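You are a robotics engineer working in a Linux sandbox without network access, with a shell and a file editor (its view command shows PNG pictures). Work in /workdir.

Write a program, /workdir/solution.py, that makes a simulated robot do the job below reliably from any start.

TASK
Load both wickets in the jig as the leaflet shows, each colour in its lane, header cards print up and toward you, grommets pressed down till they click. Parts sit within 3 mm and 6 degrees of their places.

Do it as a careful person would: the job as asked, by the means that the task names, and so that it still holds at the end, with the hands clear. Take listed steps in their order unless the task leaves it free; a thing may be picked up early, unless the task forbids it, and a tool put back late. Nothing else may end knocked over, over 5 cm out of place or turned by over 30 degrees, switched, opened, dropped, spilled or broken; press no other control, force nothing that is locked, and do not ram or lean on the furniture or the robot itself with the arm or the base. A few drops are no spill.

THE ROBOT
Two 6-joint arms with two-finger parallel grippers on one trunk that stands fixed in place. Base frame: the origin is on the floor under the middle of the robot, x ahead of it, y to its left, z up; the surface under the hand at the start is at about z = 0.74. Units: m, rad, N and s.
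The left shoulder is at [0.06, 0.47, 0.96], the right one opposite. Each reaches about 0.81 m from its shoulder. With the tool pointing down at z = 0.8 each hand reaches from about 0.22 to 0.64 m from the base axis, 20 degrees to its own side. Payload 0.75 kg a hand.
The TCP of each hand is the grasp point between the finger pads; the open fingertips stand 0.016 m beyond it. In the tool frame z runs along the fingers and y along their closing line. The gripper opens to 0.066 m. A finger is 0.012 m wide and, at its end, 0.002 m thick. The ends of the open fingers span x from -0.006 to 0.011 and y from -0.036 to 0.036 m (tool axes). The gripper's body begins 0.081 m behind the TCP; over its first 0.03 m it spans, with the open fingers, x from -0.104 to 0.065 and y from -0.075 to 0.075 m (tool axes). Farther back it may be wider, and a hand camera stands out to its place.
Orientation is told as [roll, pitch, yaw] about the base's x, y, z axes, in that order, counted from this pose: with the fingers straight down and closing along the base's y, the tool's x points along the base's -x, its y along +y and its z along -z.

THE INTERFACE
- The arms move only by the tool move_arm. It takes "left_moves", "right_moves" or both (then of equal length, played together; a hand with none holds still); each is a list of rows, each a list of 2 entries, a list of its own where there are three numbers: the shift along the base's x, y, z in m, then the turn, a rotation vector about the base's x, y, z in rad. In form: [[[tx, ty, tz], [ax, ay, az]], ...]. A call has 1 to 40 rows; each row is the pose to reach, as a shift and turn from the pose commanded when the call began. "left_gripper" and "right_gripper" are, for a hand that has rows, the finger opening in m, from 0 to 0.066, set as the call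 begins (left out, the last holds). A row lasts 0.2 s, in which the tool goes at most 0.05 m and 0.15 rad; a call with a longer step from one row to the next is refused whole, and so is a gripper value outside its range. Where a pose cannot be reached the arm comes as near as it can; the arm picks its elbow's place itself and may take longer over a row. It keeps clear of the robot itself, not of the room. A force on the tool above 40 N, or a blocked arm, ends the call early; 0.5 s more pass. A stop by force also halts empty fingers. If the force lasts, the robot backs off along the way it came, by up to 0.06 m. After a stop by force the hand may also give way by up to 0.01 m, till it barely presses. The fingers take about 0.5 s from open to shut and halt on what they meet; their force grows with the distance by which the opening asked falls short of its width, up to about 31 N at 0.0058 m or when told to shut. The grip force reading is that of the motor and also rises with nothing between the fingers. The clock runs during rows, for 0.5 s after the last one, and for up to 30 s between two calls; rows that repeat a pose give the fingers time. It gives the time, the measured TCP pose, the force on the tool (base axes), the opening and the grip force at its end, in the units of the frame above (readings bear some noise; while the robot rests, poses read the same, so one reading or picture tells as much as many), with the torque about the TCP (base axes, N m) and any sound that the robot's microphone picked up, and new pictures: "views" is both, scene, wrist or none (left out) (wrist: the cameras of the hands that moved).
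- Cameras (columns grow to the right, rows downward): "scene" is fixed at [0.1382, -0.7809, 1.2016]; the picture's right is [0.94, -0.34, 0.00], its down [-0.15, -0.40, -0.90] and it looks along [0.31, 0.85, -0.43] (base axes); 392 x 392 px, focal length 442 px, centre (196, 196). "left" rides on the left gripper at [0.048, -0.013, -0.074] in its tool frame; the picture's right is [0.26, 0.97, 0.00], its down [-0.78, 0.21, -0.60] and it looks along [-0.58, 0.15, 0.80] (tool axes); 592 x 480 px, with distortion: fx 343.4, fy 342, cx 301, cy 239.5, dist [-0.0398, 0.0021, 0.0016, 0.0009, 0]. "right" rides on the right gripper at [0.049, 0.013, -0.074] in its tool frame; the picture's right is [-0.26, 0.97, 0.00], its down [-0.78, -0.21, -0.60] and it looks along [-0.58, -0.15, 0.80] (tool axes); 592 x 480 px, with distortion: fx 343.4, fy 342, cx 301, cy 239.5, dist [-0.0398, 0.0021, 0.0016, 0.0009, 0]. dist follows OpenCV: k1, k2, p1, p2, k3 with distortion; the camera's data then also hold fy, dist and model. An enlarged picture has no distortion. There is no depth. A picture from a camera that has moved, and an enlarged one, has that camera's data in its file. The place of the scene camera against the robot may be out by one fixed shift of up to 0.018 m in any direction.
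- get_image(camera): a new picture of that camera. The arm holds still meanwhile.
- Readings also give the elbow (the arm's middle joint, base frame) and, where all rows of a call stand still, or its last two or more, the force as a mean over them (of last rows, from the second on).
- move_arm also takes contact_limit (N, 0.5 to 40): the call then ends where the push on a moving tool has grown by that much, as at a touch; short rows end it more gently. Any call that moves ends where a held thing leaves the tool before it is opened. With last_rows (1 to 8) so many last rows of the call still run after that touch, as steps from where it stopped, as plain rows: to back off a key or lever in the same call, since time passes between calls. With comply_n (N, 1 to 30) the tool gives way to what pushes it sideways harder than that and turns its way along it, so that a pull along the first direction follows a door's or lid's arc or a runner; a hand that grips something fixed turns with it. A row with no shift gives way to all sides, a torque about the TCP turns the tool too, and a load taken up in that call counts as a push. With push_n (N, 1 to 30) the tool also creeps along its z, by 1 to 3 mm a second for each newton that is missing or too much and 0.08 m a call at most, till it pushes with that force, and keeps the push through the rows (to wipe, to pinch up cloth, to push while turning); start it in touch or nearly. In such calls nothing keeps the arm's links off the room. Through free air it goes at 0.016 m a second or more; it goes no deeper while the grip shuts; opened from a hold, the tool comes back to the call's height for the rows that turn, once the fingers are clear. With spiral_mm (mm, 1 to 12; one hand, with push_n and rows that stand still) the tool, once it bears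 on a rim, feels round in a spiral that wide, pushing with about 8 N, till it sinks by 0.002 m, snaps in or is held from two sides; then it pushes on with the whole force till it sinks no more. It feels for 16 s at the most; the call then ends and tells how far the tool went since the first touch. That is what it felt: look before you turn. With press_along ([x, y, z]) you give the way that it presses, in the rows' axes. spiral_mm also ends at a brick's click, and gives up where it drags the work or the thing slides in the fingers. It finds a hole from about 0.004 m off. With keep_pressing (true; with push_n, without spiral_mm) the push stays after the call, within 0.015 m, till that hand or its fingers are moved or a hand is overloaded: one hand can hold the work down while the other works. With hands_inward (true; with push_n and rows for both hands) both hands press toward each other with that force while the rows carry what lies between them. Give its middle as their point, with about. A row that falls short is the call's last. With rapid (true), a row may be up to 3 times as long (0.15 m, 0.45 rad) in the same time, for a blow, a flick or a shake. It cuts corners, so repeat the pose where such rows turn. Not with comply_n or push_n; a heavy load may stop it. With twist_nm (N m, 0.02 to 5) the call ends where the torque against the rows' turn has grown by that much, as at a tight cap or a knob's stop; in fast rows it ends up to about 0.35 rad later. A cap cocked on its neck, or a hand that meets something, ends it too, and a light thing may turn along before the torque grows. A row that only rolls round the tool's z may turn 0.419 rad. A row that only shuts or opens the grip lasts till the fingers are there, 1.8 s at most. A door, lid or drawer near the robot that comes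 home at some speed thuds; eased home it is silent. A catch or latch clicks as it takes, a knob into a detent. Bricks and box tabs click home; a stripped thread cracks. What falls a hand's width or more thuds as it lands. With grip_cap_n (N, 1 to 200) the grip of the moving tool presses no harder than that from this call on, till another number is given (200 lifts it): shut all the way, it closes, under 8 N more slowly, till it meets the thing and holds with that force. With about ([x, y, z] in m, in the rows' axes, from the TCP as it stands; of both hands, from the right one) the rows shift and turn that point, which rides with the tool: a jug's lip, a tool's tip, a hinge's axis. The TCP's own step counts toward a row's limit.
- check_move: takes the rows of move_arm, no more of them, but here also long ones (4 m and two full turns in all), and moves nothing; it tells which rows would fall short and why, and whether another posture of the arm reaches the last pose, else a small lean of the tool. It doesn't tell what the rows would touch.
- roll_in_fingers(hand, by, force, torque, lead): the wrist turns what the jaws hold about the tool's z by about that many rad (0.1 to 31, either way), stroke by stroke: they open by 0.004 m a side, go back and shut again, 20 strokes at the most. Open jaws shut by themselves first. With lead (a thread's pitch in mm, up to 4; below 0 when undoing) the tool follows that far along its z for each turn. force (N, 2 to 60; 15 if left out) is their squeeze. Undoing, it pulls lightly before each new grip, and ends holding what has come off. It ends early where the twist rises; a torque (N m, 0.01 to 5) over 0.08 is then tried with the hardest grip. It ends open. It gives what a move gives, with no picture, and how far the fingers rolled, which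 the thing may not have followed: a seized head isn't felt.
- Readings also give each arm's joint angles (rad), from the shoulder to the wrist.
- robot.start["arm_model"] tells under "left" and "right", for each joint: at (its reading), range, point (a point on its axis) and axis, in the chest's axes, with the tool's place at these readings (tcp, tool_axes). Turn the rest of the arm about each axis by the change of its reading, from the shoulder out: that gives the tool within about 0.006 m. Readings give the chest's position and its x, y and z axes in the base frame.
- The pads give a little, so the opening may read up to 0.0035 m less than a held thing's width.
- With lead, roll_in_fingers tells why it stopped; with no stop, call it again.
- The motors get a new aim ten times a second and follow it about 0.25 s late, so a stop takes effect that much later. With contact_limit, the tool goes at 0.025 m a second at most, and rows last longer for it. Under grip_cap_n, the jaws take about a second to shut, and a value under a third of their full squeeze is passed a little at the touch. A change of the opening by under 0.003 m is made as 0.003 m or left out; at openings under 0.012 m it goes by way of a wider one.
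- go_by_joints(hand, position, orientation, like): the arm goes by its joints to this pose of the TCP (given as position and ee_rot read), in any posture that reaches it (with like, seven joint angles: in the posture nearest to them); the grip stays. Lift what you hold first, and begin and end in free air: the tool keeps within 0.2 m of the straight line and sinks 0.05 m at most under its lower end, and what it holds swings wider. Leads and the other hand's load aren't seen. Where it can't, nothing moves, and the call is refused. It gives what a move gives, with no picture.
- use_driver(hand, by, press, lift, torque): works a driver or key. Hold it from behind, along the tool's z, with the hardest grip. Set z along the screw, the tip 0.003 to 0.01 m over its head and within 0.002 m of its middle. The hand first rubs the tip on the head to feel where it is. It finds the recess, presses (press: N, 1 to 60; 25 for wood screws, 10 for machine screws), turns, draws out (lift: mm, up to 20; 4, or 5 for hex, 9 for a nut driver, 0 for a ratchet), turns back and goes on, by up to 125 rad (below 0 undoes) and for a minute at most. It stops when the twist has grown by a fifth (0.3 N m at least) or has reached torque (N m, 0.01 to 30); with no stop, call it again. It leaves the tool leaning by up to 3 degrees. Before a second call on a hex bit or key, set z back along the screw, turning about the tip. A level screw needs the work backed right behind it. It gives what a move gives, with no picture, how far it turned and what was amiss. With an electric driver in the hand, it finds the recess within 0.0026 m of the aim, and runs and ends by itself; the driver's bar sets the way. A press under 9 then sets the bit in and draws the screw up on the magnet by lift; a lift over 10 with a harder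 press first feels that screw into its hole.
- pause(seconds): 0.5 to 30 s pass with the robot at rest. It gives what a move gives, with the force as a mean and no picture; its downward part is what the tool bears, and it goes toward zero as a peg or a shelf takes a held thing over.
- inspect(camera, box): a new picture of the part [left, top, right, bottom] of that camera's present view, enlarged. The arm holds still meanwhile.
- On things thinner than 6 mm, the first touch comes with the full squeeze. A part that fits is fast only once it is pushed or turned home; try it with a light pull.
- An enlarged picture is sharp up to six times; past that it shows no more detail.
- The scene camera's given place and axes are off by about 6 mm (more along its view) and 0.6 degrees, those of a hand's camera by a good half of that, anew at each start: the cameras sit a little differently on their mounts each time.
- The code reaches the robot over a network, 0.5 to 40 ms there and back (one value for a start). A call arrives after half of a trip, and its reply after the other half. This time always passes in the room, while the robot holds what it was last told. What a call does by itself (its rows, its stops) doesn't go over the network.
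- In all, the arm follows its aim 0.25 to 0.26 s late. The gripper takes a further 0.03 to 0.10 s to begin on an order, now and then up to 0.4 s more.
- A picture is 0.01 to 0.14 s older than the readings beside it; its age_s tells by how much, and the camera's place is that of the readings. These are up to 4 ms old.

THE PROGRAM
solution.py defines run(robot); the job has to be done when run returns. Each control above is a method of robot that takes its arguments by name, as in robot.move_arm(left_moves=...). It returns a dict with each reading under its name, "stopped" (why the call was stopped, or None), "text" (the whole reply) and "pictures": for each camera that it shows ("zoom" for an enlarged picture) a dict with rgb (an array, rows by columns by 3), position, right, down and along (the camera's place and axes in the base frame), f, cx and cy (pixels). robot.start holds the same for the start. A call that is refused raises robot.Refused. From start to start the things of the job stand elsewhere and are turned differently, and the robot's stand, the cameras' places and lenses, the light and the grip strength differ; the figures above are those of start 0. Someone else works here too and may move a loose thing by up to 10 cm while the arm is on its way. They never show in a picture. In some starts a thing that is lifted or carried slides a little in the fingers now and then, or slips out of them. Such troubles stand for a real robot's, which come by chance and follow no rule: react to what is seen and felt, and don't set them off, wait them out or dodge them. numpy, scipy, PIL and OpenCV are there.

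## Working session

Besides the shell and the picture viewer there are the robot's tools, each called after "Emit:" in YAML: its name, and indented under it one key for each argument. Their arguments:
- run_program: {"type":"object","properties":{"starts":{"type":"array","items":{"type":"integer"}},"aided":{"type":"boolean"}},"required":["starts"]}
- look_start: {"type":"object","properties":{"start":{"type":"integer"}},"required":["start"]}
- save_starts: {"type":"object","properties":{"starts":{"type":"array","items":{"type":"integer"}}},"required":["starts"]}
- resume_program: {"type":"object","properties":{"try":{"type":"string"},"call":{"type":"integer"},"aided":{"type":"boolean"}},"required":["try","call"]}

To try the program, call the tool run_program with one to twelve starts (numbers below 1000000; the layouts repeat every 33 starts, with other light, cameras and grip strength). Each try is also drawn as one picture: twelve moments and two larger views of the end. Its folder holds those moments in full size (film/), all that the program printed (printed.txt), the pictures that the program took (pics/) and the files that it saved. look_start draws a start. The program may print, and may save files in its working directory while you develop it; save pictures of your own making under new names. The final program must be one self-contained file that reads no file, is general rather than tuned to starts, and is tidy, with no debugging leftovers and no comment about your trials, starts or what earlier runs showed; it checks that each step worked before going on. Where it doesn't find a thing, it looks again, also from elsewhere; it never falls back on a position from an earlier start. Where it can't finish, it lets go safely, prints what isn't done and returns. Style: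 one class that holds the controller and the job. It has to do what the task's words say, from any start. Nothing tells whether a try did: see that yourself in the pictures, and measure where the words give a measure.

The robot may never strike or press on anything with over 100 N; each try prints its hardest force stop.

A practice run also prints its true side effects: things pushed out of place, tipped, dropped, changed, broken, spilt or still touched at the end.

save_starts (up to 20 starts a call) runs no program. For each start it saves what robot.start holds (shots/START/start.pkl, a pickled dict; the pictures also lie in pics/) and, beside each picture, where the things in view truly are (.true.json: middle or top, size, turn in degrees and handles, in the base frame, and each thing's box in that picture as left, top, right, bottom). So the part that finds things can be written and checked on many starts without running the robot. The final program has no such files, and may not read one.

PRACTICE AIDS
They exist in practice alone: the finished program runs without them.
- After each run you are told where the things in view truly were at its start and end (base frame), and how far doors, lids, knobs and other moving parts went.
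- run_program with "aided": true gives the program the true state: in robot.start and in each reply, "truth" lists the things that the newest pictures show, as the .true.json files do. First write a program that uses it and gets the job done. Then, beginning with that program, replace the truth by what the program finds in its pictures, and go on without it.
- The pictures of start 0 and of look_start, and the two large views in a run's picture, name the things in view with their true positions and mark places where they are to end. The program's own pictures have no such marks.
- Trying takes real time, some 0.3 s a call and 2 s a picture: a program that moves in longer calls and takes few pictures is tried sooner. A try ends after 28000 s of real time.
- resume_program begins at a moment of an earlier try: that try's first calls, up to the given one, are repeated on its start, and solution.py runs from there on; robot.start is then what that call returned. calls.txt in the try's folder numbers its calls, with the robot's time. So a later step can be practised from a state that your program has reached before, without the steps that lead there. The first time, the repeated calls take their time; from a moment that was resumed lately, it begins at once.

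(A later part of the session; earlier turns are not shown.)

```bash
cd /workdir && wc -l dev/*.py && ls runs | tail -12 && sed -n 1,420p dev/core.py
```

```text
    10 dev/a1.py
     9 dev/a10.py
    15 dev/a11.py
    14 dev/a12.py
    26 dev/a13.py
    52 dev/a14.py
    17 dev/a2.py
    19 dev/a3.py
    27 dev/a4.py
    18 dev/a5.py
    22 dev/a6.py
    20 dev/a7.py
    21 dev/a8.py
    14 dev/a9.py
    20 dev/b1.py
    22 dev/b2.py
    49 dev/b3.py
    68 dev/ba.py
     5 dev/build.py
    18 dev/ckpt.py
  1371 dev/core.py
    12 dev/e1.py
     5 dev/e2.py
    28 dev/e3.py
    27 dev/exp_head.py
    94 dev/harness.py
    34 dev/kin.py
    13 dev/mont.py
    49 dev/replay.py
     9 dev/sf.py
    13 dev/stats.py
     6 dev/t1.py
     4 dev/t10.py
    14 dev/t11.py
    17 dev/t12.py
    27 dev/t13.py
    25 dev/t14.py
    47 dev/t2.py
    38 dev/t3.py
    31 dev/t4.py
    12 dev/t5.py
    19 dev/t6.py
    23 dev/t7.py
    12 dev/t8.py
     6 dev/t9.py
    27 dev/util.py
  2429 total
020_start16
021_start16
022_start16
023_start16
024_start16
025_start16
026_start0
026_start1
026_start2
026_start3
027_start0
028_start0
"""Loads two wire wickets in the jig: wickets, backing cards, bag wads, header cards, grommets.

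Each arm first calibrates itself against the jig with its hand camera. From then on all poses are
in the jig's frame: the origin lies on the table under the middle between the two slots, x points
away from the robot and z up. Things are found by colour, measured by fitting their edges, and
measured again in the fingers before they are set in.
"""
from contextlib import suppress
from itertools import product
from types import SimpleNamespace as Record

import cv2
import numpy as np
from scipy.optimize import least_squares
from scipy.spatial.transform import Rotation

SIDES = ("left", "right")

# ---- The robot (m, rad) ----
UPPER_ARM, FOREARM, HAND, JOINT_AXES = (0.05955, 0.0, 0.3), 0.3, 0.1998, (2, 1, 1, 2, 1, 2)
# How far a joint's command must lead its reading against its load and its friction, at lift angles 0 and 1.
SAG = np.array([[0, -13.5, -5.5, 0, -1.5, 0], [0, -27.5, -5.5, 0, -1.5, 0]]) * 1e-3
PLAY = np.array([[1.3, 10, 2, 1.2, 0.3, 1.2], [1.3, 16, 2, 1.2, 0.3, 1.2]]) * 1e-3
STIFFNESS = np.array([43, 265, 227, 10, 37, 10])  # N m per rad
DOWN = np.diag([-1.0, 1.0, -1.0, 1.0])  # the tool pointing down and facing along x
TIP = np.array([0.0036, 0.0, 0.0151])  # midway between the fingertips, in the tool frame
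OPEN, TRUNK_FRONT = 0.066, 0.15
# A finger's cross-sections from the tip up: z, x range, and y range beyond half the opening.
FINGER = np.array([[0.0151, -0.0013, 0.0085, 0.0, 0.0019],
                   [-0.0399, -0.0207, 0.0196, 0.0051, 0.0254],
                   [-0.0520, -0.0270, 0.0290, 0.0065, 0.0280],
                   [-0.0810, -0.0270, 0.0270, 0.0080, 0.0280]])

# ---- The things of the job (m); a flat part's origin lies under the middle between its holes ----
TABLE_Z, JIG_TOP, REST_TOP, SLOT_FLOOR, LANE_Y, LEG_Y = 0.74, 0.026, 0.014, 0.005, 0.052, 0.016
LEG_RADIUS, HOLE_RADIUS, BORE_RADIUS = 0.002, 0.003, 0.0021
CHAMFER, SQUASH = 0.001, 0.0046  # of a grommet: its rims, and the share by which a newton of grip flattens it
LEAFLET_SLOPE = np.radians(63)
BOXES = {
    "jig": ((-0.195, -0.100, 0), (0.045, 0.100, JIG_TOP)),
    "leaflet": ((0, -0.210, 0), (0.200, 0.210, 0.265)),
    "holder": ((-0.022, -0.032, 0), (0.022, 0.032, 0.026)),
    "rest": ((-0.130, -0.018, 0), (0.130, 0.018, REST_TOP)),
    "wicket": ((-0.002, -0.018, 0), (0.002, 0.018, 0.082)),
    "backing": ((-0.170, -0.028, 0), (0.016, 0.028, 0.004)),
    "blue": ((-0.170, -0.028, 0), (0.016, 0.028, 0.014)),
    "pink": ((-0.170, -0.028, 0), (0.016, 0.028, 0.014)),
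    "header": ((-0.026, -0.028, 0), (0.016, 0.028, 0.004)),
    "grommet": ((-0.007, -0.007, 0), (0.007, 0.007, 0.012)),
}
BOXES = {kind: np.array(box, float) for kind, box in BOXES.items()}
SQUEEZE = {"backing": 12, "header": 12, "grommet": 9}  # N; cards and rubber are held gently
DETOUR = 2.0  # what it costs to put a part down on its way, against the cost of an awkward hold
TABLE_FRONT = 0.2  # in the base frame
COUNTS = {"leaflet": 1, "blue": 2, "pink": 2, "backing": 2, "header": 2, "holder": 2, "grommet": 4, "wicket": 2}
TABLE = np.array([[-0.42, -0.72], [0.32, 0.66]])  # where things are looked for
BEHIND_JIG = np.array([[0.06, -0.25], [0.32, 0.25]])  # where the leaflet's foot is looked for
WADS, CARDS = ("blue", "pink"), ("backing", "header")
FLAT = WADS + CARDS
LABEL = np.array([[0.024, -0.026, JIG_TOP], [0.041, 0.026, JIG_TOP]])  # about a lane's middle
SLOT = np.array([[-0.00275, -0.0184, JIG_TOP], [0.00275, 0.0184, JIG_TOP]])
# Colours against the table's: log red/green, log blue/green, least log brightness.
COLOURS = {"jig": (0.25, -0.30, -0.9), "holder": (0.30, -0.28, -0.9), "rest": (0.28, -0.23, -0.9),
           "backing": (0.33, -0.38, -0.9), "blue": (-0.31, 0.28, -0.7), "pink": (0.35, 0.15, -0.6),
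           "header": (0.06, 0.04, 0.2), "leaflet": (0.06, 0.04, 0.05), "grommet": (0.92, -0.03, -1.9)}


def frame(shift=(0, 0, 0), turn=(0, 0, 0)):
    """Pose matrices from shifts and rotation vectors."""
    shift, turn = np.broadcast_arrays(np.asarray(shift, float), np.asarray(turn, float))
    pose = np.zeros(shift.shape[:-1] + (4, 4))
    rotation = Rotation.from_rotvec(np.array(turn).reshape(-1, 3)).as_matrix()
    pose[..., :3, :3] = rotation.reshape(shift.shape + (3,))
    pose[..., :3, 3] = shift
    pose[..., 3, 3] = 1
    return pose


def spin(axis, angle):
    """Pose matrices that turn about one coordinate axis."""
    pose = np.tile(np.eye(4), np.shape(angle) + (1, 1))
    i, j = (axis + 1) % 3, (axis + 2) % 3
    pose[..., i, i] = pose[..., j, j] = np.cos(angle)
    pose[..., j, i] = np.sin(angle)
    pose[..., i, j] = -pose[..., j, i]
    return pose


def twist(pose):
    """Shifts and rotation vectors of pose matrices, six numbers each."""
    turn = Rotation.from_matrix(pose[..., :3, :3].reshape(-1, 3, 3)).as_rotvec()
    return np.concatenate([pose[..., :3, 3], turn.reshape(pose.shape[:-2] + (3,))], -1)


def inverse(pose):
    result = np.array(pose)
    result[..., :3, :3] = np.swapaxes(pose[..., :3, :3], -1, -2)
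    result[..., :3, 3] = -np.einsum("...ij,...j->...i", result[..., :3, :3], pose[..., :3, 3])
    return result


def apply(pose, points):
    """Carries one point, or a list of points, by one pose or by many."""
    points = np.asarray(points, pose.dtype)
    if points.ndim == 1:
        return pose[..., :3, :3] @ points + pose[..., :3, 3]
    return points @ np.swapaxes(pose[..., :3, :3], -1, -2) + pose[..., None, :3, 3]


def raised(pose, height):
    return frame((0, 0, height)) @ pose


def length(vectors):
    return np.linalg.norm(vectors, axis=-1)


def heading(pose):
    return np.arctan2(pose[..., 1, 0], pose[..., 0, 0])


def wrap(angle):
    return (angle + np.pi) % (2 * np.pi) - np.pi


def grid(*axes):
    """All combinations of the given values, one per row."""
    return np.stack(np.meshgrid(*axes, indexing="ij"), -1).reshape(-1, len(axes))


def corners(box):
    return grid(*np.transpose(box))


def planes(points):
    """The six outward planes of a block whose eight corners are ordered as by corners()."""
    block, result = points.reshape(2, 2, 2, 3), []
    for axis, end in product(range(3), range(2)):
        face = block.take(end, axis).reshape(4, 3)
        normal = np.cross(face[3] - face[0], face[2] - face[1])
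        normal *= np.sign(normal @ (face.mean(0) - points.mean(0))) / length(normal)
        result.append(np.append(normal, -(face @ normal).max()))
    return np.array(result)


def blocks(kind):
    """The corners of the convex blocks that make up a thing."""
    points = corners(BOXES[kind])
    if kind == "leaflet":
        points[:4, 0] = points[:4, 2] / np.tan(LEAFLET_SLOPE)
    if kind == "wicket":
        return [points * (1, LEG_RADIUS / points[-1, 1], 1) + (0, y, 0) for y in (LEG_Y, -LEG_Y)]
    return [points]


def finger_blocks(opening):
    """The corners of the blocks that make up both fingers, in the tool frame."""
    return np.array([[(cut[1 + i], side * (opening / 2 + cut[3 + j]), cut[0])
                      for i, j, cut in product(range(2), range(2), FINGER[n:n + 2])]
                     for n, side in product(range(len(FINGER) - 1), (1, -1))])


def hidden(eye, points, solids):
    """Which points lie behind any of the solids, as seen from the eye."""
    if not len(solids):
        return np.zeros(len(points), bool)
    height = solids[..., :3] @ eye + solids[..., 3]
    rate = np.einsum("spk,nk->nsp", solids[..., :3], points - eye)
    crossing = -height / np.where(abs(rate) < 1e-12, 1e-12, rate)
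    enter = np.where(rate < 0, crossing, 0).max(-1)
    leave = np.where(rate >= 0, crossing, 0.99).min(-1)
    return (enter < leave).any(-1)


def ring(centre, radius, count=16):
    """A level circle as a list of short segments."""
    angle = np.linspace(0, 2 * np.pi, count + 1)
    radius *= 1 + (np.pi / count) ** 2 / 2  # the segments' middles lie on the circle
    points = np.add(centre, radius * np.stack([np.cos(angle), np.sin(angle), 0 * angle], -1))
    return list(zip(points, points[1:]))


def rod_sides(start, end, radius, eye):
    """The two outlines of a cylinder as seen from the eye."""
    start, end = np.array(start, float), np.array(end, float)
    across = np.cross(end - start, eye - start)
    across *= radius / length(across)
    return [(start + across, end + across), (start - across, end - across)]


def box_edges(box, eye):
    """The edges of a box that the eye can see; a box without height gives its four sides."""
    facing = np.array([eye < box[0], eye > box[1]])
    edges = []
    for axis, i, j in product(range(3), range(2), range(2)):
        u, v = (axis + 1) % 3, (axis + 2) % 3
        if box[1, axis] > box[0, axis] and (facing[i, u] or facing[j, v]):
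            edge = box.copy()
            edge[:, u], edge[:, v] = box[i, u], box[j, v]
            edges.append(edge)
    return list(np.unique(edges, axis=0)) if edges else []


def outline(kind, eye):
    """The segments that a thing shows to the eye, in the thing's frame."""
    if kind == "fingers":
        return [block[[a, b]] for block in finger_blocks(OPEN)[:2] for a, b in ((0, 1), (0, 4), (6, 7))]
    if kind == "leaflet":
        return [blocks(kind)[0][[a, b]] for a, b in ((0, 1), (0, 2), (2, 3))]
    top = BOXES[kind][1, 2]
    if kind == "wicket":
        legs = [((0, y, 0.004), (0, y, top - LEG_RADIUS)) for y in (LEG_Y, -LEG_Y)]
        edges = rod_sides((0, -0.013, LEG_RADIUS), (0, 0.013, LEG_RADIUS), LEG_RADIUS, eye)
        for foot, head in legs:
            sides = rod_sides(foot, head, LEG_RADIUS, eye)
            across = sides[0][1] - head
            up = np.cross(eye - head, across) / length(eye - head)
            arc = [head + np.cos(a) * across + np.sin(a) * up * np.sign(up[2]) for a in np.linspace(0, np.pi, 7)]
            edges += sides + list(zip(arc, arc[1:]))
        return edges
    if kind == "grommet":
        radius = BOXES[kind][1, 0]
        face, rim, far_rim = abs(top * (eye[2] < top / 2) - np.array([top, top - CHAMFER, CHAMFER]))
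        edges = rod_sides((0, 0, rim), (0, 0, far_rim), radius, eye) + ring((0, 0, rim), radius, 24)
        edges += [edge for edge in ring((0, 0, far_rim), radius, 24) if (edge[0] + edge[1])[:2] @ eye[:2] > 0]
        if not 0 < eye[2] < top:
            edges += ring((0, 0, face), radius - CHAMFER, 12) + ring((0, 0, face), BORE_RADIUS, 12)
        return edges
    edges = box_edges(BOXES[kind], eye)
    if kind in FLAT:
        edges += ring((0, LEG_Y, top), HOLE_RADIUS) + ring((0, -LEG_Y, top), HOLE_RADIUS)
    if kind == "jig":
        for y in (LANE_Y, -LANE_Y):
            edges += box_edges(LABEL + (0, y, 0), eye)
            far = -np.sign(eye[0]) * SLOT[1, 0]  # a slot's far side shows two edges, so it is left out
            edges += [edge for edge in box_edges(SLOT + (0, y, 0), eye) if not (edge[:, 0] == far).all()]
    return edges


def project(view, points):
    """Pixels of points that are given in the camera's frame."""
    return points[..., :2] / np.maximum(points[..., 2:], 1e-3) * view.focal + view.centre


def sample(image, pixels):
    """Interpolated values of an image; zero outside it."""
    flat = np.ascontiguousarray(pixels, np.float32).reshape(-1, pixels.shape[-2], 2)
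    return cv2.remap(image, flat, None, cv2.INTER_LINEAR).reshape(pixels.shape[:-1] + image.shape[2:])


class Trouble(Exception):
    """A step didn't work."""


class WicketLoader:
    """The controller and the job."""

    def __init__(self, robot):
        self.robot = robot
        self.random = np.random.default_rng(0)
        self.arms = [self.describe_arm(side, robot.start) for side in SIDES]
        self.things, self.lanes, self.places, self.last_seen = [], [], [], None
        self.sweeps = [0.7, -0.7, 0, 1.4, -0.35, 0.35, -1.2, 1.0]  # the hand's yaws in searches of the whole table
        self.read(robot.start)

    # ---------------------------------------------------------------- kinematics

    @staticmethod
    def describe_arm(side, start):
        """What is known of an arm before its calibration."""
        model, picture = start["arm_model"][side], start["pictures"][side]
        joints = [0, 1, 3, 4, 5, 6]
        mirror = -1 if side == "left" else 1
        tool = frame(start[side + "_position"], Rotation.from_euler("xyz", start[side + "_ee_rot"]).as_rotvec())
        axes = Rotation.from_matrix(np.transpose([picture[key] for key in ("right", "down", "along")]))
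        mount = inverse(tool @ DOWN) @ frame(picture["position"], axes.as_rotvec())
        centre = np.array([picture["cx"], picture["cy"]]) - 0.5
        lens = np.array([[picture["f"], 0, centre[0]], [0, picture["fy"], centre[1]], [0, 0, 1]])
        ideal = np.array([[picture["f"], 0, centre[0]], [0, picture["f"], centre[1]], [0, 0, 1]])
        rectify = cv2.initUndistortRectifyMap(lens, np.array(picture["dist"], float), None, ideal,
                                              picture["rgb"].shape[1::-1], cv2.CV_32FC1)
        return Record(side=side, outward=-mirror, joints=joints, signs=np.array([mirror, 1, 1, mirror, 1, mirror]),
                      limits=np.array(model["range"])[joints],
                      shoulder=np.add(model["point"][1], start["chest position"]),
                      base=frame((0, 0, -TABLE_Z)), offsets=np.zeros(6), mount=mount, given_mount=mount,
                      focal=picture["f"], centre=centre, rectify=rectify, table_colour=None,
                      command=None, ways=np.zeros(6), held=None, grip=None, width=0.0, sightings=[])

    @staticmethod
    def links(arm, q):
        """The frames of the six joints and of the tool in the base frame."""
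        steps = [arm.shoulder, (0, 0, 0), UPPER_ARM, (0, 0, FOREARM), (0, 0, 0), (0, 0, 0)]
        pose, result = np.eye(4), []
        for joint, (step, axis) in enumerate(zip(steps, JOINT_AXES)):
            turn = spin(axis, q[..., joint])
            turn[..., :3, 3] = step
            pose = pose @ turn
            result.append(pose)
        return result + [pose @ frame((0, 0, HAND))]

    def jacobian(self, arm, q, point=(0, 0, 0)):
        """How a point of the tool shifts and the tool turns with each joint, in the base frame."""
        *links, tool = self.links(arm, q)
        axes = np.array([link[:3, axis] for link, axis in zip(links, JOINT_AXES)])
        levers = apply(tool, point) - np.array([link[:3, 3] for link in links])
        return np.vstack([np.cross(axes, levers).T, axes.T])

    def tool(self, arm, q=None):
        """The tool's true pose at these joint readings, or at the present ones."""
        return arm.base @ self.links(arm, (arm.q if q is None else q) + arm.offsets)[-1]

    @staticmethod
    def joints_for(arm, poses):
        """Joint readings that give these true tool poses, and the room (rad) left to the arm's limits."""
        poses = inverse(arm.base) @ poses
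        x, y, z = np.moveaxis(poses[..., :3, 3] - HAND * poses[..., :3, 2] - arm.shoulder, -1, 0)
        upper, crank = length(UPPER_ARM), np.arctan2(UPPER_ARM[0], UPPER_ARM[2])
        cosine = (x * x + y * y + z * z - upper ** 2 - FOREARM ** 2) / (2 * upper * FOREARM)
        bend = np.arccos(np.clip(cosine, -1, np.cos(0.2)))
        swing = np.arctan2(y, x)
        lift = np.arctan2(np.hypot(x, y), z) - np.arctan2(FOREARM * np.sin(bend), upper + FOREARM * np.cos(bend))
        wrist = spin(1, -lift - bend) @ spin(2, -swing) @ poses
        q = np.stack([swing, lift - crank, bend + crank, np.arctan2(wrist[..., 1, 2], wrist[..., 0, 2]),
                      np.arccos(np.clip(wrist[..., 2, 2], -1, 1)), np.arctan2(wrist[..., 2, 1], -wrist[..., 2, 0])], -1)
        q = q - arm.offsets
        room = np.minimum(q - arm.limits[:, 0], arm.limits[:, 1] - q).min(-1)
        room = np.minimum.reduce([room, np.cos(0.2) - cosine + 0.02, q[..., 4] - 0.25, 1.9 - abs(q[..., 3]),
                                  3 * (x + arm.shoulder[0] - TRUNK_FRONT)])
        return np.clip(q, arm.limits[:, 0] + 0.02, arm.limits[:, 1] - 0.02), room - 0.02

    def read(self, reply):
        """Takes over the readings of a reply; the joint and tool readings are weighed together."""
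        self.reply = reply
        weights = np.repeat([1 / 0.00013, 1 / 0.0006], 3)
        for arm in self.arms:
            q = np.array(reply[arm.side + "_joint angles"])[arm.joints] * arm.signs
            tool, jacobian = self.links(arm, q)[-1], self.jacobian(arm, q) * weights[:, None]
            turn = Rotation.from_euler("xyz", reply[arm.side + "_ee_rot"]).as_matrix() @ (DOWN @ inverse(tool))[:3, :3]
            error = np.append(reply[arm.side + "_position"] - tool[:3, 3], Rotation.from_matrix(turn).as_rotvec())
            arm.q = q + np.linalg.solve(jacobian.T @ jacobian + np.eye(6) / 0.0006 ** 2, jacobian.T @ (error * weights))
            arm.opening = reply[arm.side + "_gripper_width"]
            if arm.held:
                arm.held.pose = self.tool(arm) @ arm.grip
        return reply

    # ---------------------------------------------------------------- motion

    @staticmethod
    def lead(q, ways):
        """How far the command must be ahead of joints that move these ways."""
        sag, play = (table[0] + np.clip(q[1], -0.3, 1.2) * (table[1] - table[0]) for table in (SAG, PLAY))
        return sag + ways * play

    def anchor(self, arm):
        """Makes the commanded pose known by commanding the present one outright."""
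        arm.ways = np.zeros(6)
        arm.command = arm.q + self.lead(arm.q, arm.ways)
        pose = self.links(arm, arm.command)[-1]
        self.read(self.robot.go_by_joints(
            hand=arm.side, position=pose[:3, 3].tolist(),
            orientation=Rotation.from_matrix((pose @ DOWN)[:3, :3]).as_euler("xyz").tolist(),
            like=list(self.reply[arm.side + "_joint angles"])))

    def follow(self, arm, waypoints, stride=0.04, opening=None, **options):
        """Commands the joint waypoints in turn, at most stride m a row."""
        rows, last = [], arm.command
        for waypoint in waypoints:
            poses = self.links(arm, np.linspace(last, waypoint, 9))[-1]
            steps = twist(inverse(poses[:-1]) @ poses[1:])
            count = 8 * max(length(steps[:, :3]).max() / stride, length(steps[:, 3:]).max() / (3.2 * stride))
            rows += list(np.linspace(last, waypoint, max(1, int(np.ceil(count))) + 1)[1:])
            last = waypoint
        if opening is not None:
            options[arm.side + "_gripper"] = float(opening)
        while rows:
            start = self.links(arm, arm.command)[-1]
            poses = self.links(arm, np.array(rows[:40]))[-1]
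            turns = twist(poses @ inverse(start))[:, 3:]
            count = int(np.argmax(np.append(length(turns) > 2.6, True)))
            moves = [[(pose[:3, 3] - start[:3, 3]).tolist(), turn.tolist()] for pose, turn in zip(poses, turns[:count])]
            self.read(self.robot.move_arm(**{arm.side + "_moves": moves}, **options))
            arm.command, rows = rows[count - 1], rows[count:]
            if self.reply["stopped"]:
                reason = self.reply["stopped"]
                self.anchor(arm)
                raise Trouble(f"the {arm.side} arm was stopped: {reason}")

    def commands(self, arm, path, extra=0.0):
        """The commands that take the joints from where they are through these readings."""
        commands = []
        for last, q in zip([arm.q, *path], path):
            arm.ways = np.where(abs(q - last) > 0.0003, np.sign(q - last), arm.ways)
            commands += [last + self.lead(last, arm.ways) + extra] * (not commands) + [q + self.lead(q, arm.ways) + extra]
        return commands

    def glide(self, arm, pose, stride=0.008, opening=None):
        """Moves the tool straight to a pose. What the command leads by beyond the rule is kept up."""
        start = self.tool(arm)
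        step = twist(inverse(start) @ pose)
        count = int(max(length(step[:3]), length(step[3:]) / 5) / stride) + 1
        shares = np.arange(1, count + 1)[:, None] / count
        path = self.joints_for(arm, start @ frame(shares * step[:3], shares * step[3:]))[0]
        commands = self.commands(arm, path, np.clip(arm.command - arm.q - self.lead(arm.q, arm.ways), -0.012, 0.012))
        self.follow(arm, commands + commands[-1:] * 2, opening=opening)

    def rise(self, arm, height, stride=0.008, opening=None):
        """Moves the tool straight up, or down."""
        self.glide(arm, raised(self.tool(arm), height), stride, opening)

    def nod(self, arm, height):
        """Lifts or lowers the tool by the shoulder alone, so that the shoulder's friction can't throw it off sideways."""
        before, step = self.lead(arm.q, arm.ways), np.zeros(6)
        step[1] = height / self.jacobian(arm, arm.q)[2, 1]
        arm.ways[1] = np.sign(step[1])
        self.follow(arm, [arm.command + step + self.lead(arm.q, arm.ways) - before] * 2, 0.008)

    def miss(self, arm, pose, point):
        """The shift of a point that rides with the tool, and the turn, still needed to reach a tool pose."""
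        tool = self.tool(arm)
        return np.append(apply(pose, point) - apply(tool, point), twist(pose @ inverse(tool))[3:])
```

```bash
cd /workdir && sed -n 420,800p dev/core.py
```

```text
        return np.append(apply(pose, point) - apply(tool, point), twist(pose @ inverse(tool))[3:])

    def settle(self, arm, pose, point=TIP):
        """Brings the tool to within a few millimetres of a pose in free air."""
        for attempt in range(7):
            miss = self.miss(arm, pose, point)
            if length(miss[:3]) < 0.0025 + 0.0003 * attempt and length(miss[3:]) < 0.02:
                return
            if attempt == 3:
                self.anchor(arm)
            self.glide(arm, pose)
        raise Trouble(f"the {arm.side} arm stays off its aim")

    def trim(self, arm, pose, point, tolerance, attempts=12):
        """Takes out a point's level miss with the joints that have little friction, at the price of a slight lean."""
        light, weights = [0, 3, 4, 5], np.array([1, 1, 0, 0.02, 0.02, 0.1])
        for attempt in range(attempts):
            miss = self.miss(arm, pose, point)
            if length(miss[:2]) < tolerance * (1 + attempt / 12):
                return
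            jacobian = self.jacobian(arm, arm.q, point)[:, light] * weights[:, None]
            step = np.zeros(6)
            step[light] = np.linalg.lstsq(jacobian, (miss.reshape(2, 3) @ arm.base[:3, :3]).ravel() * weights, None)[0]
            arm.ways = np.where(abs(step) > 0.0003, np.sign(step), arm.ways)
            self.follow(arm, [arm.command + 0.7 * np.clip(step, -0.02, 0.02)] * 2)

    def sink(self, arm, pose, point, stride=0.002):
        """Lowers the tool till a point is at a pose's height. False if it stays above."""
        for _ in range(3):
            if self.miss(arm, pose, point)[2] < -0.001:
                self.rise(arm, self.miss(arm, pose, point)[2], stride)
        return self.miss(arm, pose, point)[2] > -0.002

    def approach(self, arm, pose, point, tolerance):
        """Comes down on a pose in small steps, so that all joints are under way and a point is on its line."""
        self.settle(arm, raised(pose, 0.008), point)
        for height, slack in ((0.004, 1.6), (0, 1)):
            self.rise(arm, min(self.miss(arm, pose, point)[2] + height, -0.001), 0.002)
            self.trim(arm, pose, point, slack * tolerance)

    def set_fingers(self, arm, opening, squeeze=200):
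        self.follow(arm, [arm.command] * 3, opening=opening, grip_cap_n=squeeze)

    # ---------------------------------------------------------------- collisions

    def of_kind(self, *kinds):
        return [thing for thing in self.things if thing.kind in kinds]

    def solids(self, without=()):
        """The planes of all known things but the given ones."""
        result = [planes(apply(thing.pose, block)) for thing in self.things for block in blocks(thing.kind)
                  if not any(thing is other for other in without)]
        return np.array(result).reshape(-1, 6, 4)

    @staticmethod
    def hand_spheres(opening):
        """Spheres (x, y, z, radius) that cover the gripper, in the tool frame."""
        spheres = []
        for rise in (0.001, 0.004, 0.009, 0.015, 0.023, 0.033, 0.046, 0.062, 0.080):
            z = TIP[2] - rise
            front, rear, inner, outer = (np.interp(-z, -FINGER[:, 0], column) for column in FINGER[:, 1:].T)
            radius = (outer - inner) / 2
            for x, side in product(np.linspace(front + radius, rear - radius, 3), (1, -1)):
                spheres.append((x, side * (opening / 2 + inner + radius), z, radius))
        spheres += [(x, y, -0.096, 0.020) for x, y in grid((-0.014, 0.014), np.linspace(-0.061, 0.061, 7))]
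        spheres += [(0.054, y, -0.083, 0.016) for y in (-0.015, 0, 0.015)] + [(0.035, 0, -0.09, 0.01)]
        spheres += [(x, y, -0.118, 0.025) for x, y in grid((-0.085, -0.06), (-0.008, 0.008))]
        spheres += [(0, 0, z, 0.042) for z in (-0.135, -0.17, -0.205)]
        return np.array(spheres)

    @staticmethod
    def part_spheres(kind, pose):
        """Spheres that cover a part at this pose."""
        low, high = BOXES[kind]
        radius = (high - low).min() / 2
        spots = [np.linspace(a + radius, b - radius, 1 + int(np.ceil((b - a - 2 * radius) / 0.012 - 1e-6)))
                 for a, b in zip(low, high)]
        centres = apply(pose, grid(*spots))
        return np.column_stack([centres, np.full(len(centres), radius)])

    @staticmethod
    def clearance(poses, spheres, solids, floor=0.0):
        """The least gap between the spheres, carried by each pose, and the solids or the floor."""
        centres = apply(poses.astype(np.float32), spheres[:, :3])
        gap = centres[..., 2] - floor
        bounds = corners([centres.reshape(-1, 3).min(0), centres.reshape(-1, 3).max(0)])
        for solid in solids.astype(np.float32):
            if (bounds @ solid[:, :3].T + solid[:, 3]).min(0).max() < 0.07:
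                gap = np.minimum(gap, np.maximum.reduce([centres @ plane[:3] + plane[3] for plane in solid]))
        return (gap - spheres[:, 3]).min(-1)

    def travel(self, arm, goal, opening=None):
        """Goes through free air to these joint readings, rising as far as the way needs."""
        spheres = self.hand_spheres(max(arm.opening, opening or 0))
        if arm.held:
            spheres = np.vstack([spheres, self.part_spheres(arm.held.kind, arm.grip)])
        solids = self.solids(without=[arm.held])
        ends = self.tool(arm, np.array([arm.q, goal]))
        best = None
        for height in (0, 0.06, 0.09, 0.12, 0.15, 0.18, 0.22, 0.26):
            raised = frame(np.outer(np.maximum(height - ends[:, 2, 3], 0), (0, 0, 1))) @ ends
            high = [q if np.allclose(pose, end) else self.joints_for(arm, pose)[0]
                    for q, pose, end in zip((arm.q, goal), raised, ends)]
            gap = self.clearance(self.tool(arm, np.linspace(*high, 40)), spheres, solids).min()
            if best is None or gap > best[0] + 0.002:
                best = gap, high
            if gap > 0.025:
                break
        route = [arm.q, *best[1], goal]
        route = [q for last, q in zip(route, route[1:]) if abs(q - last).max() > 1e-6] + [goal]
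        self.follow(arm, self.commands(arm, route), 0.025 if arm.held else 0.045, opening)

    def park(self, arm):
        """Takes an arm out of the way, high on its own side."""
        pose = arm.base @ frame((0.27, arm.outward * 0.52, TABLE_Z + 0.26)) @ DOWN
        goal = self.joints_for(arm, pose)[0]
        if abs(goal - arm.q).max() > 0.15:
            self.travel(arm, goal)

    def take_turn(self, arm):
        """Parks the other arm, so that this one has the table to itself."""
        for other in self.arms:
            if other is not arm:
                self.park(other)

    # ---------------------------------------------------------------- pictures

    def look(self, arm):
        """A rectified picture from the hand's camera, with what is needed to measure in it."""
        self.follow(arm, [arm.command], views="wrist")
        picture = self.reply["pictures"][arm.side]
        image = cv2.remap(picture["rgb"].astype(np.float32), *arm.rectify, cv2.INTER_CUBIC, borderMode=cv2.BORDER_REPLICATE)
        view = Record(arm=arm, q=arm.q, opening=arm.opening, image=cv2.GaussianBlur(image, (0, 0), 0.7),
                      focal=arm.focal, centre=arm.centre, camera=self.tool(arm) @ arm.mount)
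        self.mask_fingers(view)
        return view

    @staticmethod
    def mask_fingers(view):
        """Notes which pixels of a view show the room, not the fingers."""
        rows, columns = view.image.shape[:2]
        pixels = grid(np.arange(1.5, rows, 4), np.arange(1.5, columns, 4))[:, ::-1]
        rays = np.column_stack([(pixels - view.centre) / view.focal, np.ones(len(pixels))])
        fingers = np.array([planes(block) for block in finger_blocks(view.opening)])
        covered = hidden(view.arm.mount[:3, 3], apply(view.arm.mount, rays), fingers)
        free = cv2.resize(1 - covered.reshape(rows // 4, -1).astype(np.float32), (columns, rows))
        view.free = cv2.erode(np.float32(free > 0.5), np.ones((9, 9)), borderValue=0)

    def learn_table_colour(self, view):
        """Takes the commonest near-grey colour on the table as the camera's white balance."""
        arm = view.arm
        spots = apply(arm.base, grid(np.arange(0.22, 0.6, 0.004), np.arange(-0.4, 0.5, 0.004), [TABLE_Z]))
        pixels = project(view, apply(inverse(view.camera), spots))
        shades = np.log(sample(view.image, pixels[None])[0][sample(view.free, pixels[None])[0] > 0.9] + 4)
        tints = shades[:, [0, 2]] - shades[:, 1:2]
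        counts, reds, blues = np.histogram2d(*tints.T, np.arange(-0.2, 0.14, 0.01))
        red, blue = np.unravel_index(cv2.GaussianBlur(counts, (0, 0), 1.5).argmax(), counts.shape)
        common = length(tints - (reds[red] + 0.005, blues[blue] + 0.005)) < 0.035
        arm.table_colour = np.percentile(shades[common], 60, axis=0).astype(np.float32)

    @staticmethod
    def likeness(view, kind):
        """How well each pixel has the thing's colour, from -1 to 1; 0 where the fingers are."""
        red, green, blue = cv2.split(np.log(np.maximum(view.image, 0) + 4) - view.arm.table_colour)
        want_red, want_blue, darkest = COLOURS[kind]
        red, blue, strength = red - green, blue - green, float(np.hypot(want_red, want_blue))
        along, across = (red * want_red + blue * want_blue) / strength, (red * want_blue - blue * want_red) / strength
        glare = np.clip((view.image.min(-1) - 190) / 50, 0, 1) * (kind in WADS)
        miss = np.maximum(0.55 * strength * (1 - glare) - along, 0) + np.maximum(along - 1.3 * strength - 0.05, 0)
        miss = (miss / 0.06) ** 2 + (across / (0.1 if darkest > 0 else 0.05 + 0.12 * strength) / (1 + glare)) ** 2
        miss += (np.minimum(green - darkest, 0) / 0.1) ** 2
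        return (2 * np.exp(-miss / 2) - 1) * view.free

    @staticmethod
    def edge_field(view, free):
        """Per pixel, the direction of any edge as a doubled-angle vector of length up to 1."""
        dx, dy = (cv2.Sobel(view.image, cv2.CV_32F, *order, scale=1 / 8) for order in ((1, 0), (0, 1)))
        xx, yy, xy = ((a * b) @ np.ones(3, np.float32) for a, b in ((dx, dx), (dy, dy), (dx, dy)))
        return np.dstack([xx - yy, 2 * xy]) * (free / (xx + yy + 60))[..., None]

    # ---------------------------------------------------------------- measuring

    @staticmethod
    def visible_edges(view, kind, pose, solids, spacing):
        """Points on a thing's visible edges, about spacing pixels apart, and the edges' directions."""
        eye = view.camera[:3, 3]
        local_eye = apply(inverse(pose), eye)
        points, directions = [np.zeros((0, 3))], [np.zeros((0, 3))]
        for start, end in outline(kind, local_eye):
            span, distance = length(end - start), length((start + end) / 2 - local_eye)
            count = max(1, int(span / distance * view.focal / spacing))
            points.append(start + np.outer((np.arange(count) + 0.5) / count, end - start))
            directions.append(np.tile((end - start) / span, (count, 1)))
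        points, directions = np.vstack(points), np.vstack(directions)
        seen = ~hidden(eye, apply(pose, points), solids)
        return points[seen], directions[seen]

    def locate(self, kind, guess, views, spread, pivot=None, without=()):
        """Fits a thing's edges to the views.

        spread holds the six standard deviations of the guess along and about the pivot's axes.
        The result tells the pose, the share of visible edge points that met an edge (support),
        their number, the share of the top that has the right colour, and the fit's information.
        """
        pivot = guess @ frame(BOXES[kind].mean(0)) if pivot is None else pivot
        spread, seat = np.asarray(spread, float), inverse(pivot) @ guess
        solids = self.solids(without) if kind != "fingers" else np.zeros((0, 6, 4))
        clues = [self.clues(view, kind, guess, solids) for view in views]
        shifts = self.random.normal(size=(1500, 6)) * spread
        shifts[0] = 0
        for blur, scatter in ((6, 0.3), (3, 0.12), (2, 0.05), (1.2, 0)):
            poses = pivot @ frame(shifts[:, :3], shifts[:, 3:]) @ seat
            score = sum(self.agreement(clue, poses, blur) for clue in clues)
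            score = score / max(score.max(), 1e-6) - 0.004 * ((shifts / spread) ** 2).sum(1)
            best = shifts[np.argsort(-score)[:40]]
            shifts = np.repeat(best, 20, 0)
            shifts += self.random.normal(size=shifts.shape) * spread * scatter * (np.arange(len(shifts)) % 20 > 0)[:, None]
        fits = [self.refine(kind, clues, pivot, seat, shift, spread, solids) for shift in (best[0], best[12], np.zeros(6))]
        return max(fits, key=lambda fit: fit.merit)

    def clues(self, view, kind, pose, solids):
        """What one view offers for finding a thing near this pose."""
        free = view.free if kind != "fingers" else cv2.erode(np.ones_like(view.free), np.ones((9, 9)), borderValue=0)
        points, directions = self.visible_edges(view, kind, pose, solids, 12)
        clue = Record(view=view, free=free, field=self.edge_field(view, free), points=points, directions=directions,
                      colour=None)
        if kind in COLOURS and kind != "leaflet" and view.arm.table_colour is not None:
            low, high = BOXES[kind]
            inset = np.linspace(0.2, 0.8, 4) if kind == "grommet" else np.linspace(0.06, 0.94, 6)
            face = low + grid(inset, inset, [1]) * (high - low)
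            clue.face = face[~hidden(view.camera[:3, 3], apply(pose, face), solids)]
            clue.colour = self.likeness(view, kind) if len(clue.face) else None
        return clue

    @staticmethod
    def agreement(clue, poses, blur):
        """How well a view's edges and colours agree with each of the poses."""
        if not len(clue.points):
            return np.zeros(len(poses))
        poses = (inverse(clue.view.camera) @ poses).astype(np.float32)
        pixels = project(clue.view, apply(poses, clue.points))
        du, dv = np.moveaxis(project(clue.view, apply(poses, clue.points + 0.001 * clue.directions)) - pixels, -1, 0)
        field = sample(cv2.GaussianBlur(clue.field, (0, 0), blur), pixels)
        score = ((field[..., 0] * (dv * dv - du * du) - field[..., 1] * 2 * du * dv) / (du * du + dv * dv + 1e-9)).sum(1)
        score *= 1 + blur / 2
        if clue.colour is not None:
            colour = sample(cv2.GaussianBlur(clue.colour, (0, 0), blur / 2), project(clue.view, apply(poses, clue.face)))
            score += 0.4 * len(clue.points) * colour.mean(1)
        return score

    def refine(self, kind, clues, pivot, seat, shift, spread, solids):
        """Draws a pose onto the nearest edges by robust least squares."""
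        pose = pivot @ frame(shift[:3], shift[3:]) @ seat
        edges = [self.visible_edges(clue.view, kind, pose, solids, 5) for clue in clues]
        for reach in (5, 3, 2, 2):
            moved = pivot @ frame(shift[:3], shift[3:])
            found = [self.edge_offsets(clue, moved @ seat, *edge, moved[:3, 3], reach) for clue, edge in zip(clues, edges)]
            slopes, offsets, weights = (np.concatenate(column) for column in zip(*found))
            slopes = (slopes.reshape(-1, 2, 3) @ pivot[:3, :3]).reshape(-1, 6)
            step = np.zeros(6)
            for _ in range(5):
                weighted = slopes.T * weights / (1 + ((slopes @ step - offsets) / (0.25 * reach)) ** 2)
                step = np.linalg.solve(weighted @ slopes + np.diag(spread ** -2), weighted @ offsets - shift / spread ** 2)
            shift = shift + step
        pose = pivot @ frame(shift[:3], shift[3:]) @ seat
        colours = [sample(clue.colour, project(clue.view, apply(inverse(clue.view.camera) @ pose, clue.face))[None])[0]
                   for clue in clues if clue.colour is not None]
        colours = np.concatenate(colours + [[]])
        met = (weights > 0) & (abs(slopes @ step - offsets) < 1)
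        return Record(pose=pose, support=met.sum() / max(len(met), 1), count=len(met), merit=2 * met.sum() - len(met), pivot=moved,
                      colour=np.mean(colours[colours != 0] > 0) if colours.any() else 1.0, information=weighted @ slopes)

    @staticmethod
    def edge_offsets(clue, pose, points, directions, centre, reach):
        """For edge points in view: how their pixels move with the pose, and the way to the picture's edge."""
        view = clue.view
        local = apply(inverse(view.camera) @ pose, points)
        pixels = project(view, local)
        along = project(view, apply(inverse(view.camera) @ pose, points + 1e-4 * directions)) - pixels
        normals = along[:, ::-1] * (1, -1) / (length(along)[:, None] + 1e-12)
        steps = np.arange(-reach - 1, reach + 1.1, 0.5)
        lines = pixels[:, None] + normals[:, None] * steps[:, None]
        seen = (local[:, 2] > 0.02) & (sample(clue.free, lines).min(1) > 0.5) if len(points) else []
        if not np.any(seen):
            return np.zeros((0, 6)), np.zeros(0), np.zeros(0)
        profile = sample(view.image, lines[seen])
        strength = length(profile[:, 2:] - profile[:, :-2])
        before, at, after = strength[:, :-2], strength[:, 1:-1], strength[:, 2:]
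        peaks = at * (at >= before) * (at > after) * np.exp(-0.5 * (steps[2:-2] / reach) ** 2)
        best = np.arange(len(peaks)), peaks.argmax(1)
        bend = np.minimum(before[best] - 2 * at[best] + after[best], -1e-6)
        offsets = steps[2:-2][best[1]] + np.clip(0.25 * (before[best] - after[best]) / bend, -0.5, 0.5)
        weights = np.clip((at[best] - 4) / 12, 0, 1) * (peaks[best] > 0)
        local, normals = local[seen], normals[seen]
        slope = np.column_stack([normals, -(normals * local[:, :2]).sum(1) / local[:, 2]]) * view.focal / local[:, 2:]
        slope = slope @ view.camera[:3, :3].T
        return np.hstack([slope, np.cross(apply(pose, points[seen]) - centre, slope)]), offsets, weights

    def candidates(self, kind, views, area, height, most, without=()):
        """Level poses, best first, at which a thing's colour and size show in the area (low and high x, y)."""
        box = BOXES[kind] * ((0.06, 1, 0) if kind == "leaflet" else 1)  # the leaflet is known by its foot
        cell = 0.002 if kind == "grommet" else 0.003
        xs, ys = (np.arange(low, high, cell) for low, high in np.transpose(area))
        spots = grid(xs, ys, [height + box[1, 2]])
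        solids = self.solids(without)
        total, seen = np.zeros((2, len(xs), len(ys)), np.float32)
        coarse = grid(xs[::3], ys[::3], [height + box[1, 2]])
        for view in views:
            local = apply(inverse(view.camera), spots)
            pixels = project(view, local).reshape(len(xs), len(ys), 2)
            clear = np.float32(~hidden(view.camera[:3, 3], coarse, solids)).reshape(len(xs[::3]), -1)
            weight = cv2.resize(clear, (len(ys), len(xs))) * ((0.35 / length(local)) ** 3).reshape(total.shape)
            total += weight * sample(self.likeness(view, kind), pixels)
            seen += weight * sample(view.free, pixels)
        evidence = total / (seen + 0.05)
        half, rim = (box[1, :2] - box[0, :2]) / 2, 0.007
        size = int(np.ceil((length(half) + rim) / cell))
        offsets = grid(np.arange(-size, size + 1) * cell, np.arange(-size, size + 1) * cell, [0])
        best, turn = np.full((2,) + total.shape, -9.0)
        for angle in [0] if kind == "grommet" else np.radians(np.arange(-90, 90, 4)):
            outside = (abs(apply(spin(2, -angle), offsets)[:, :2]) - half).max(1).reshape(2 * size + 1, -1)
            inner, outer = outside < 0, (outside > 0.001) & (outside < rim)
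            kernel = np.float32(0.6 * inner / inner.sum() - 0.4 * outer / outer.sum())
            score = cv2.filter2D(evidence, -1, kernel, borderType=cv2.BORDER_CONSTANT)
            turn[score > best], best = angle, np.maximum(best, score)
        poses, spots = [], spots.reshape(total.shape + (3,))
        while len(poses) < most and best.max() > 0.2:
            peak = np.unravel_index(best.argmax(), best.shape)
            pose = frame(spots[peak], (0, 0, turn[peak]))
            poses.append(pose @ frame(-np.append(box[:, :2].mean(0), box[1, 2])))
            best[(abs((spots - spots[peak]) @ pose[:3, :2]) < 1.5 * half).all(-1)] = -9
        return poses

    # ---------------------------------------------------------------- calibration

    def viewpoint(self, arm, target, distance, yaw, lean):
        """Joint readings that aim the camera at a point, with the hand as near to this yaw and lean as can be."""
        yaws, leans = grid(np.radians(np.arange(-180, 180, 10)), np.radians(np.arange(-50, 51, 5))).T
        aimed = frame(-apply(arm.mount, (0, -0.05 * distance, distance)))
        poses = frame(target) @ spin(2, yaws) @ spin(1, -leans) @ DOWN @ aimed
        q, room = self.joints_for(arm, poses)
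        usable = np.flatnonzero((room > 0.02) & (poses[:, 2, 3] > 0.11))
        if len(usable):
            usable = usable[self.clearance(poses[usable], self.hand_spheres(OPEN), self.solids()) > 0.025]
        if not len(usable):
            return None
        return q[usable[np.argmin((wrap(yaws - yaw) ** 2 + (3 * (leans - lean)) ** 2)[usable])]]

    def look_at(self, arm, target, distance, yaw, lean):
        """A view of a point, or None where the arm can't get one."""
        for farther in (0, 0.05, 0.1, 0.2):
            q = self.viewpoint(arm, target, distance + farther, yaw, lean)
            if q is not None:
                self.take_turn(arm)
                self.travel(arm, q, None if arm.held else OPEN)
                return self.look(arm)
        return None

    def note_sighting(self, view, kind, fit):
        """Keeps the camera pose that a fit to the jig or the fingers implies, and calibrates anew."""
        seen = inverse(view.camera) @ fit.pivot
        lever = np.eye(6)
        lever[:3, 3:] = np.cross(np.eye(3), -inverse(seen)[:3, 3])
        floor = lever @ np.diag(np.repeat([0.0002, 0.0005], 3) ** 2) @ lever.T
        doubt = np.linalg.inv(fit.information + np.eye(6)) + floor
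        view.arm.sightings.append(Record(q=view.q, of_jig=kind == "jig", seen=seen, seat=inverse(fit.pose) @ fit.pivot,
                                         weight=np.linalg.cholesky(np.linalg.inv(doubt)).T))
        self.calibrate(view.arm)
        view.camera = self.tool(view.arm, view.q) @ view.arm.mount
        self.mask_fingers(view)

    def calibrate(self, arm):
        """Fits the arm's place, its joint offsets and its camera's mount to all its sightings."""
        q, of_jig, seen, seat, weight = (np.array([getattr(sighting, key) for sighting in arm.sightings])
                                         for key in ("q", "of_jig", "seen", "seat", "weight"))
        doubts = np.array([1, 1, 0.005, 0.002, 0.002, 1] + [0.025] * 6 + [0.004] * 3 + [0.01] * 3)
        expected = np.append(twist(arm.base) * (1, 1, 0, 0, 0, 1) - (0, 0, TABLE_Z, 0, 0, 0), np.zeros(12))

        def adopt(values):
            arm.base, arm.offsets = frame(values[:3], values[3:6]), values[6:12]
            arm.mount = arm.given_mount @ frame(values[12:15], values[15:])
```

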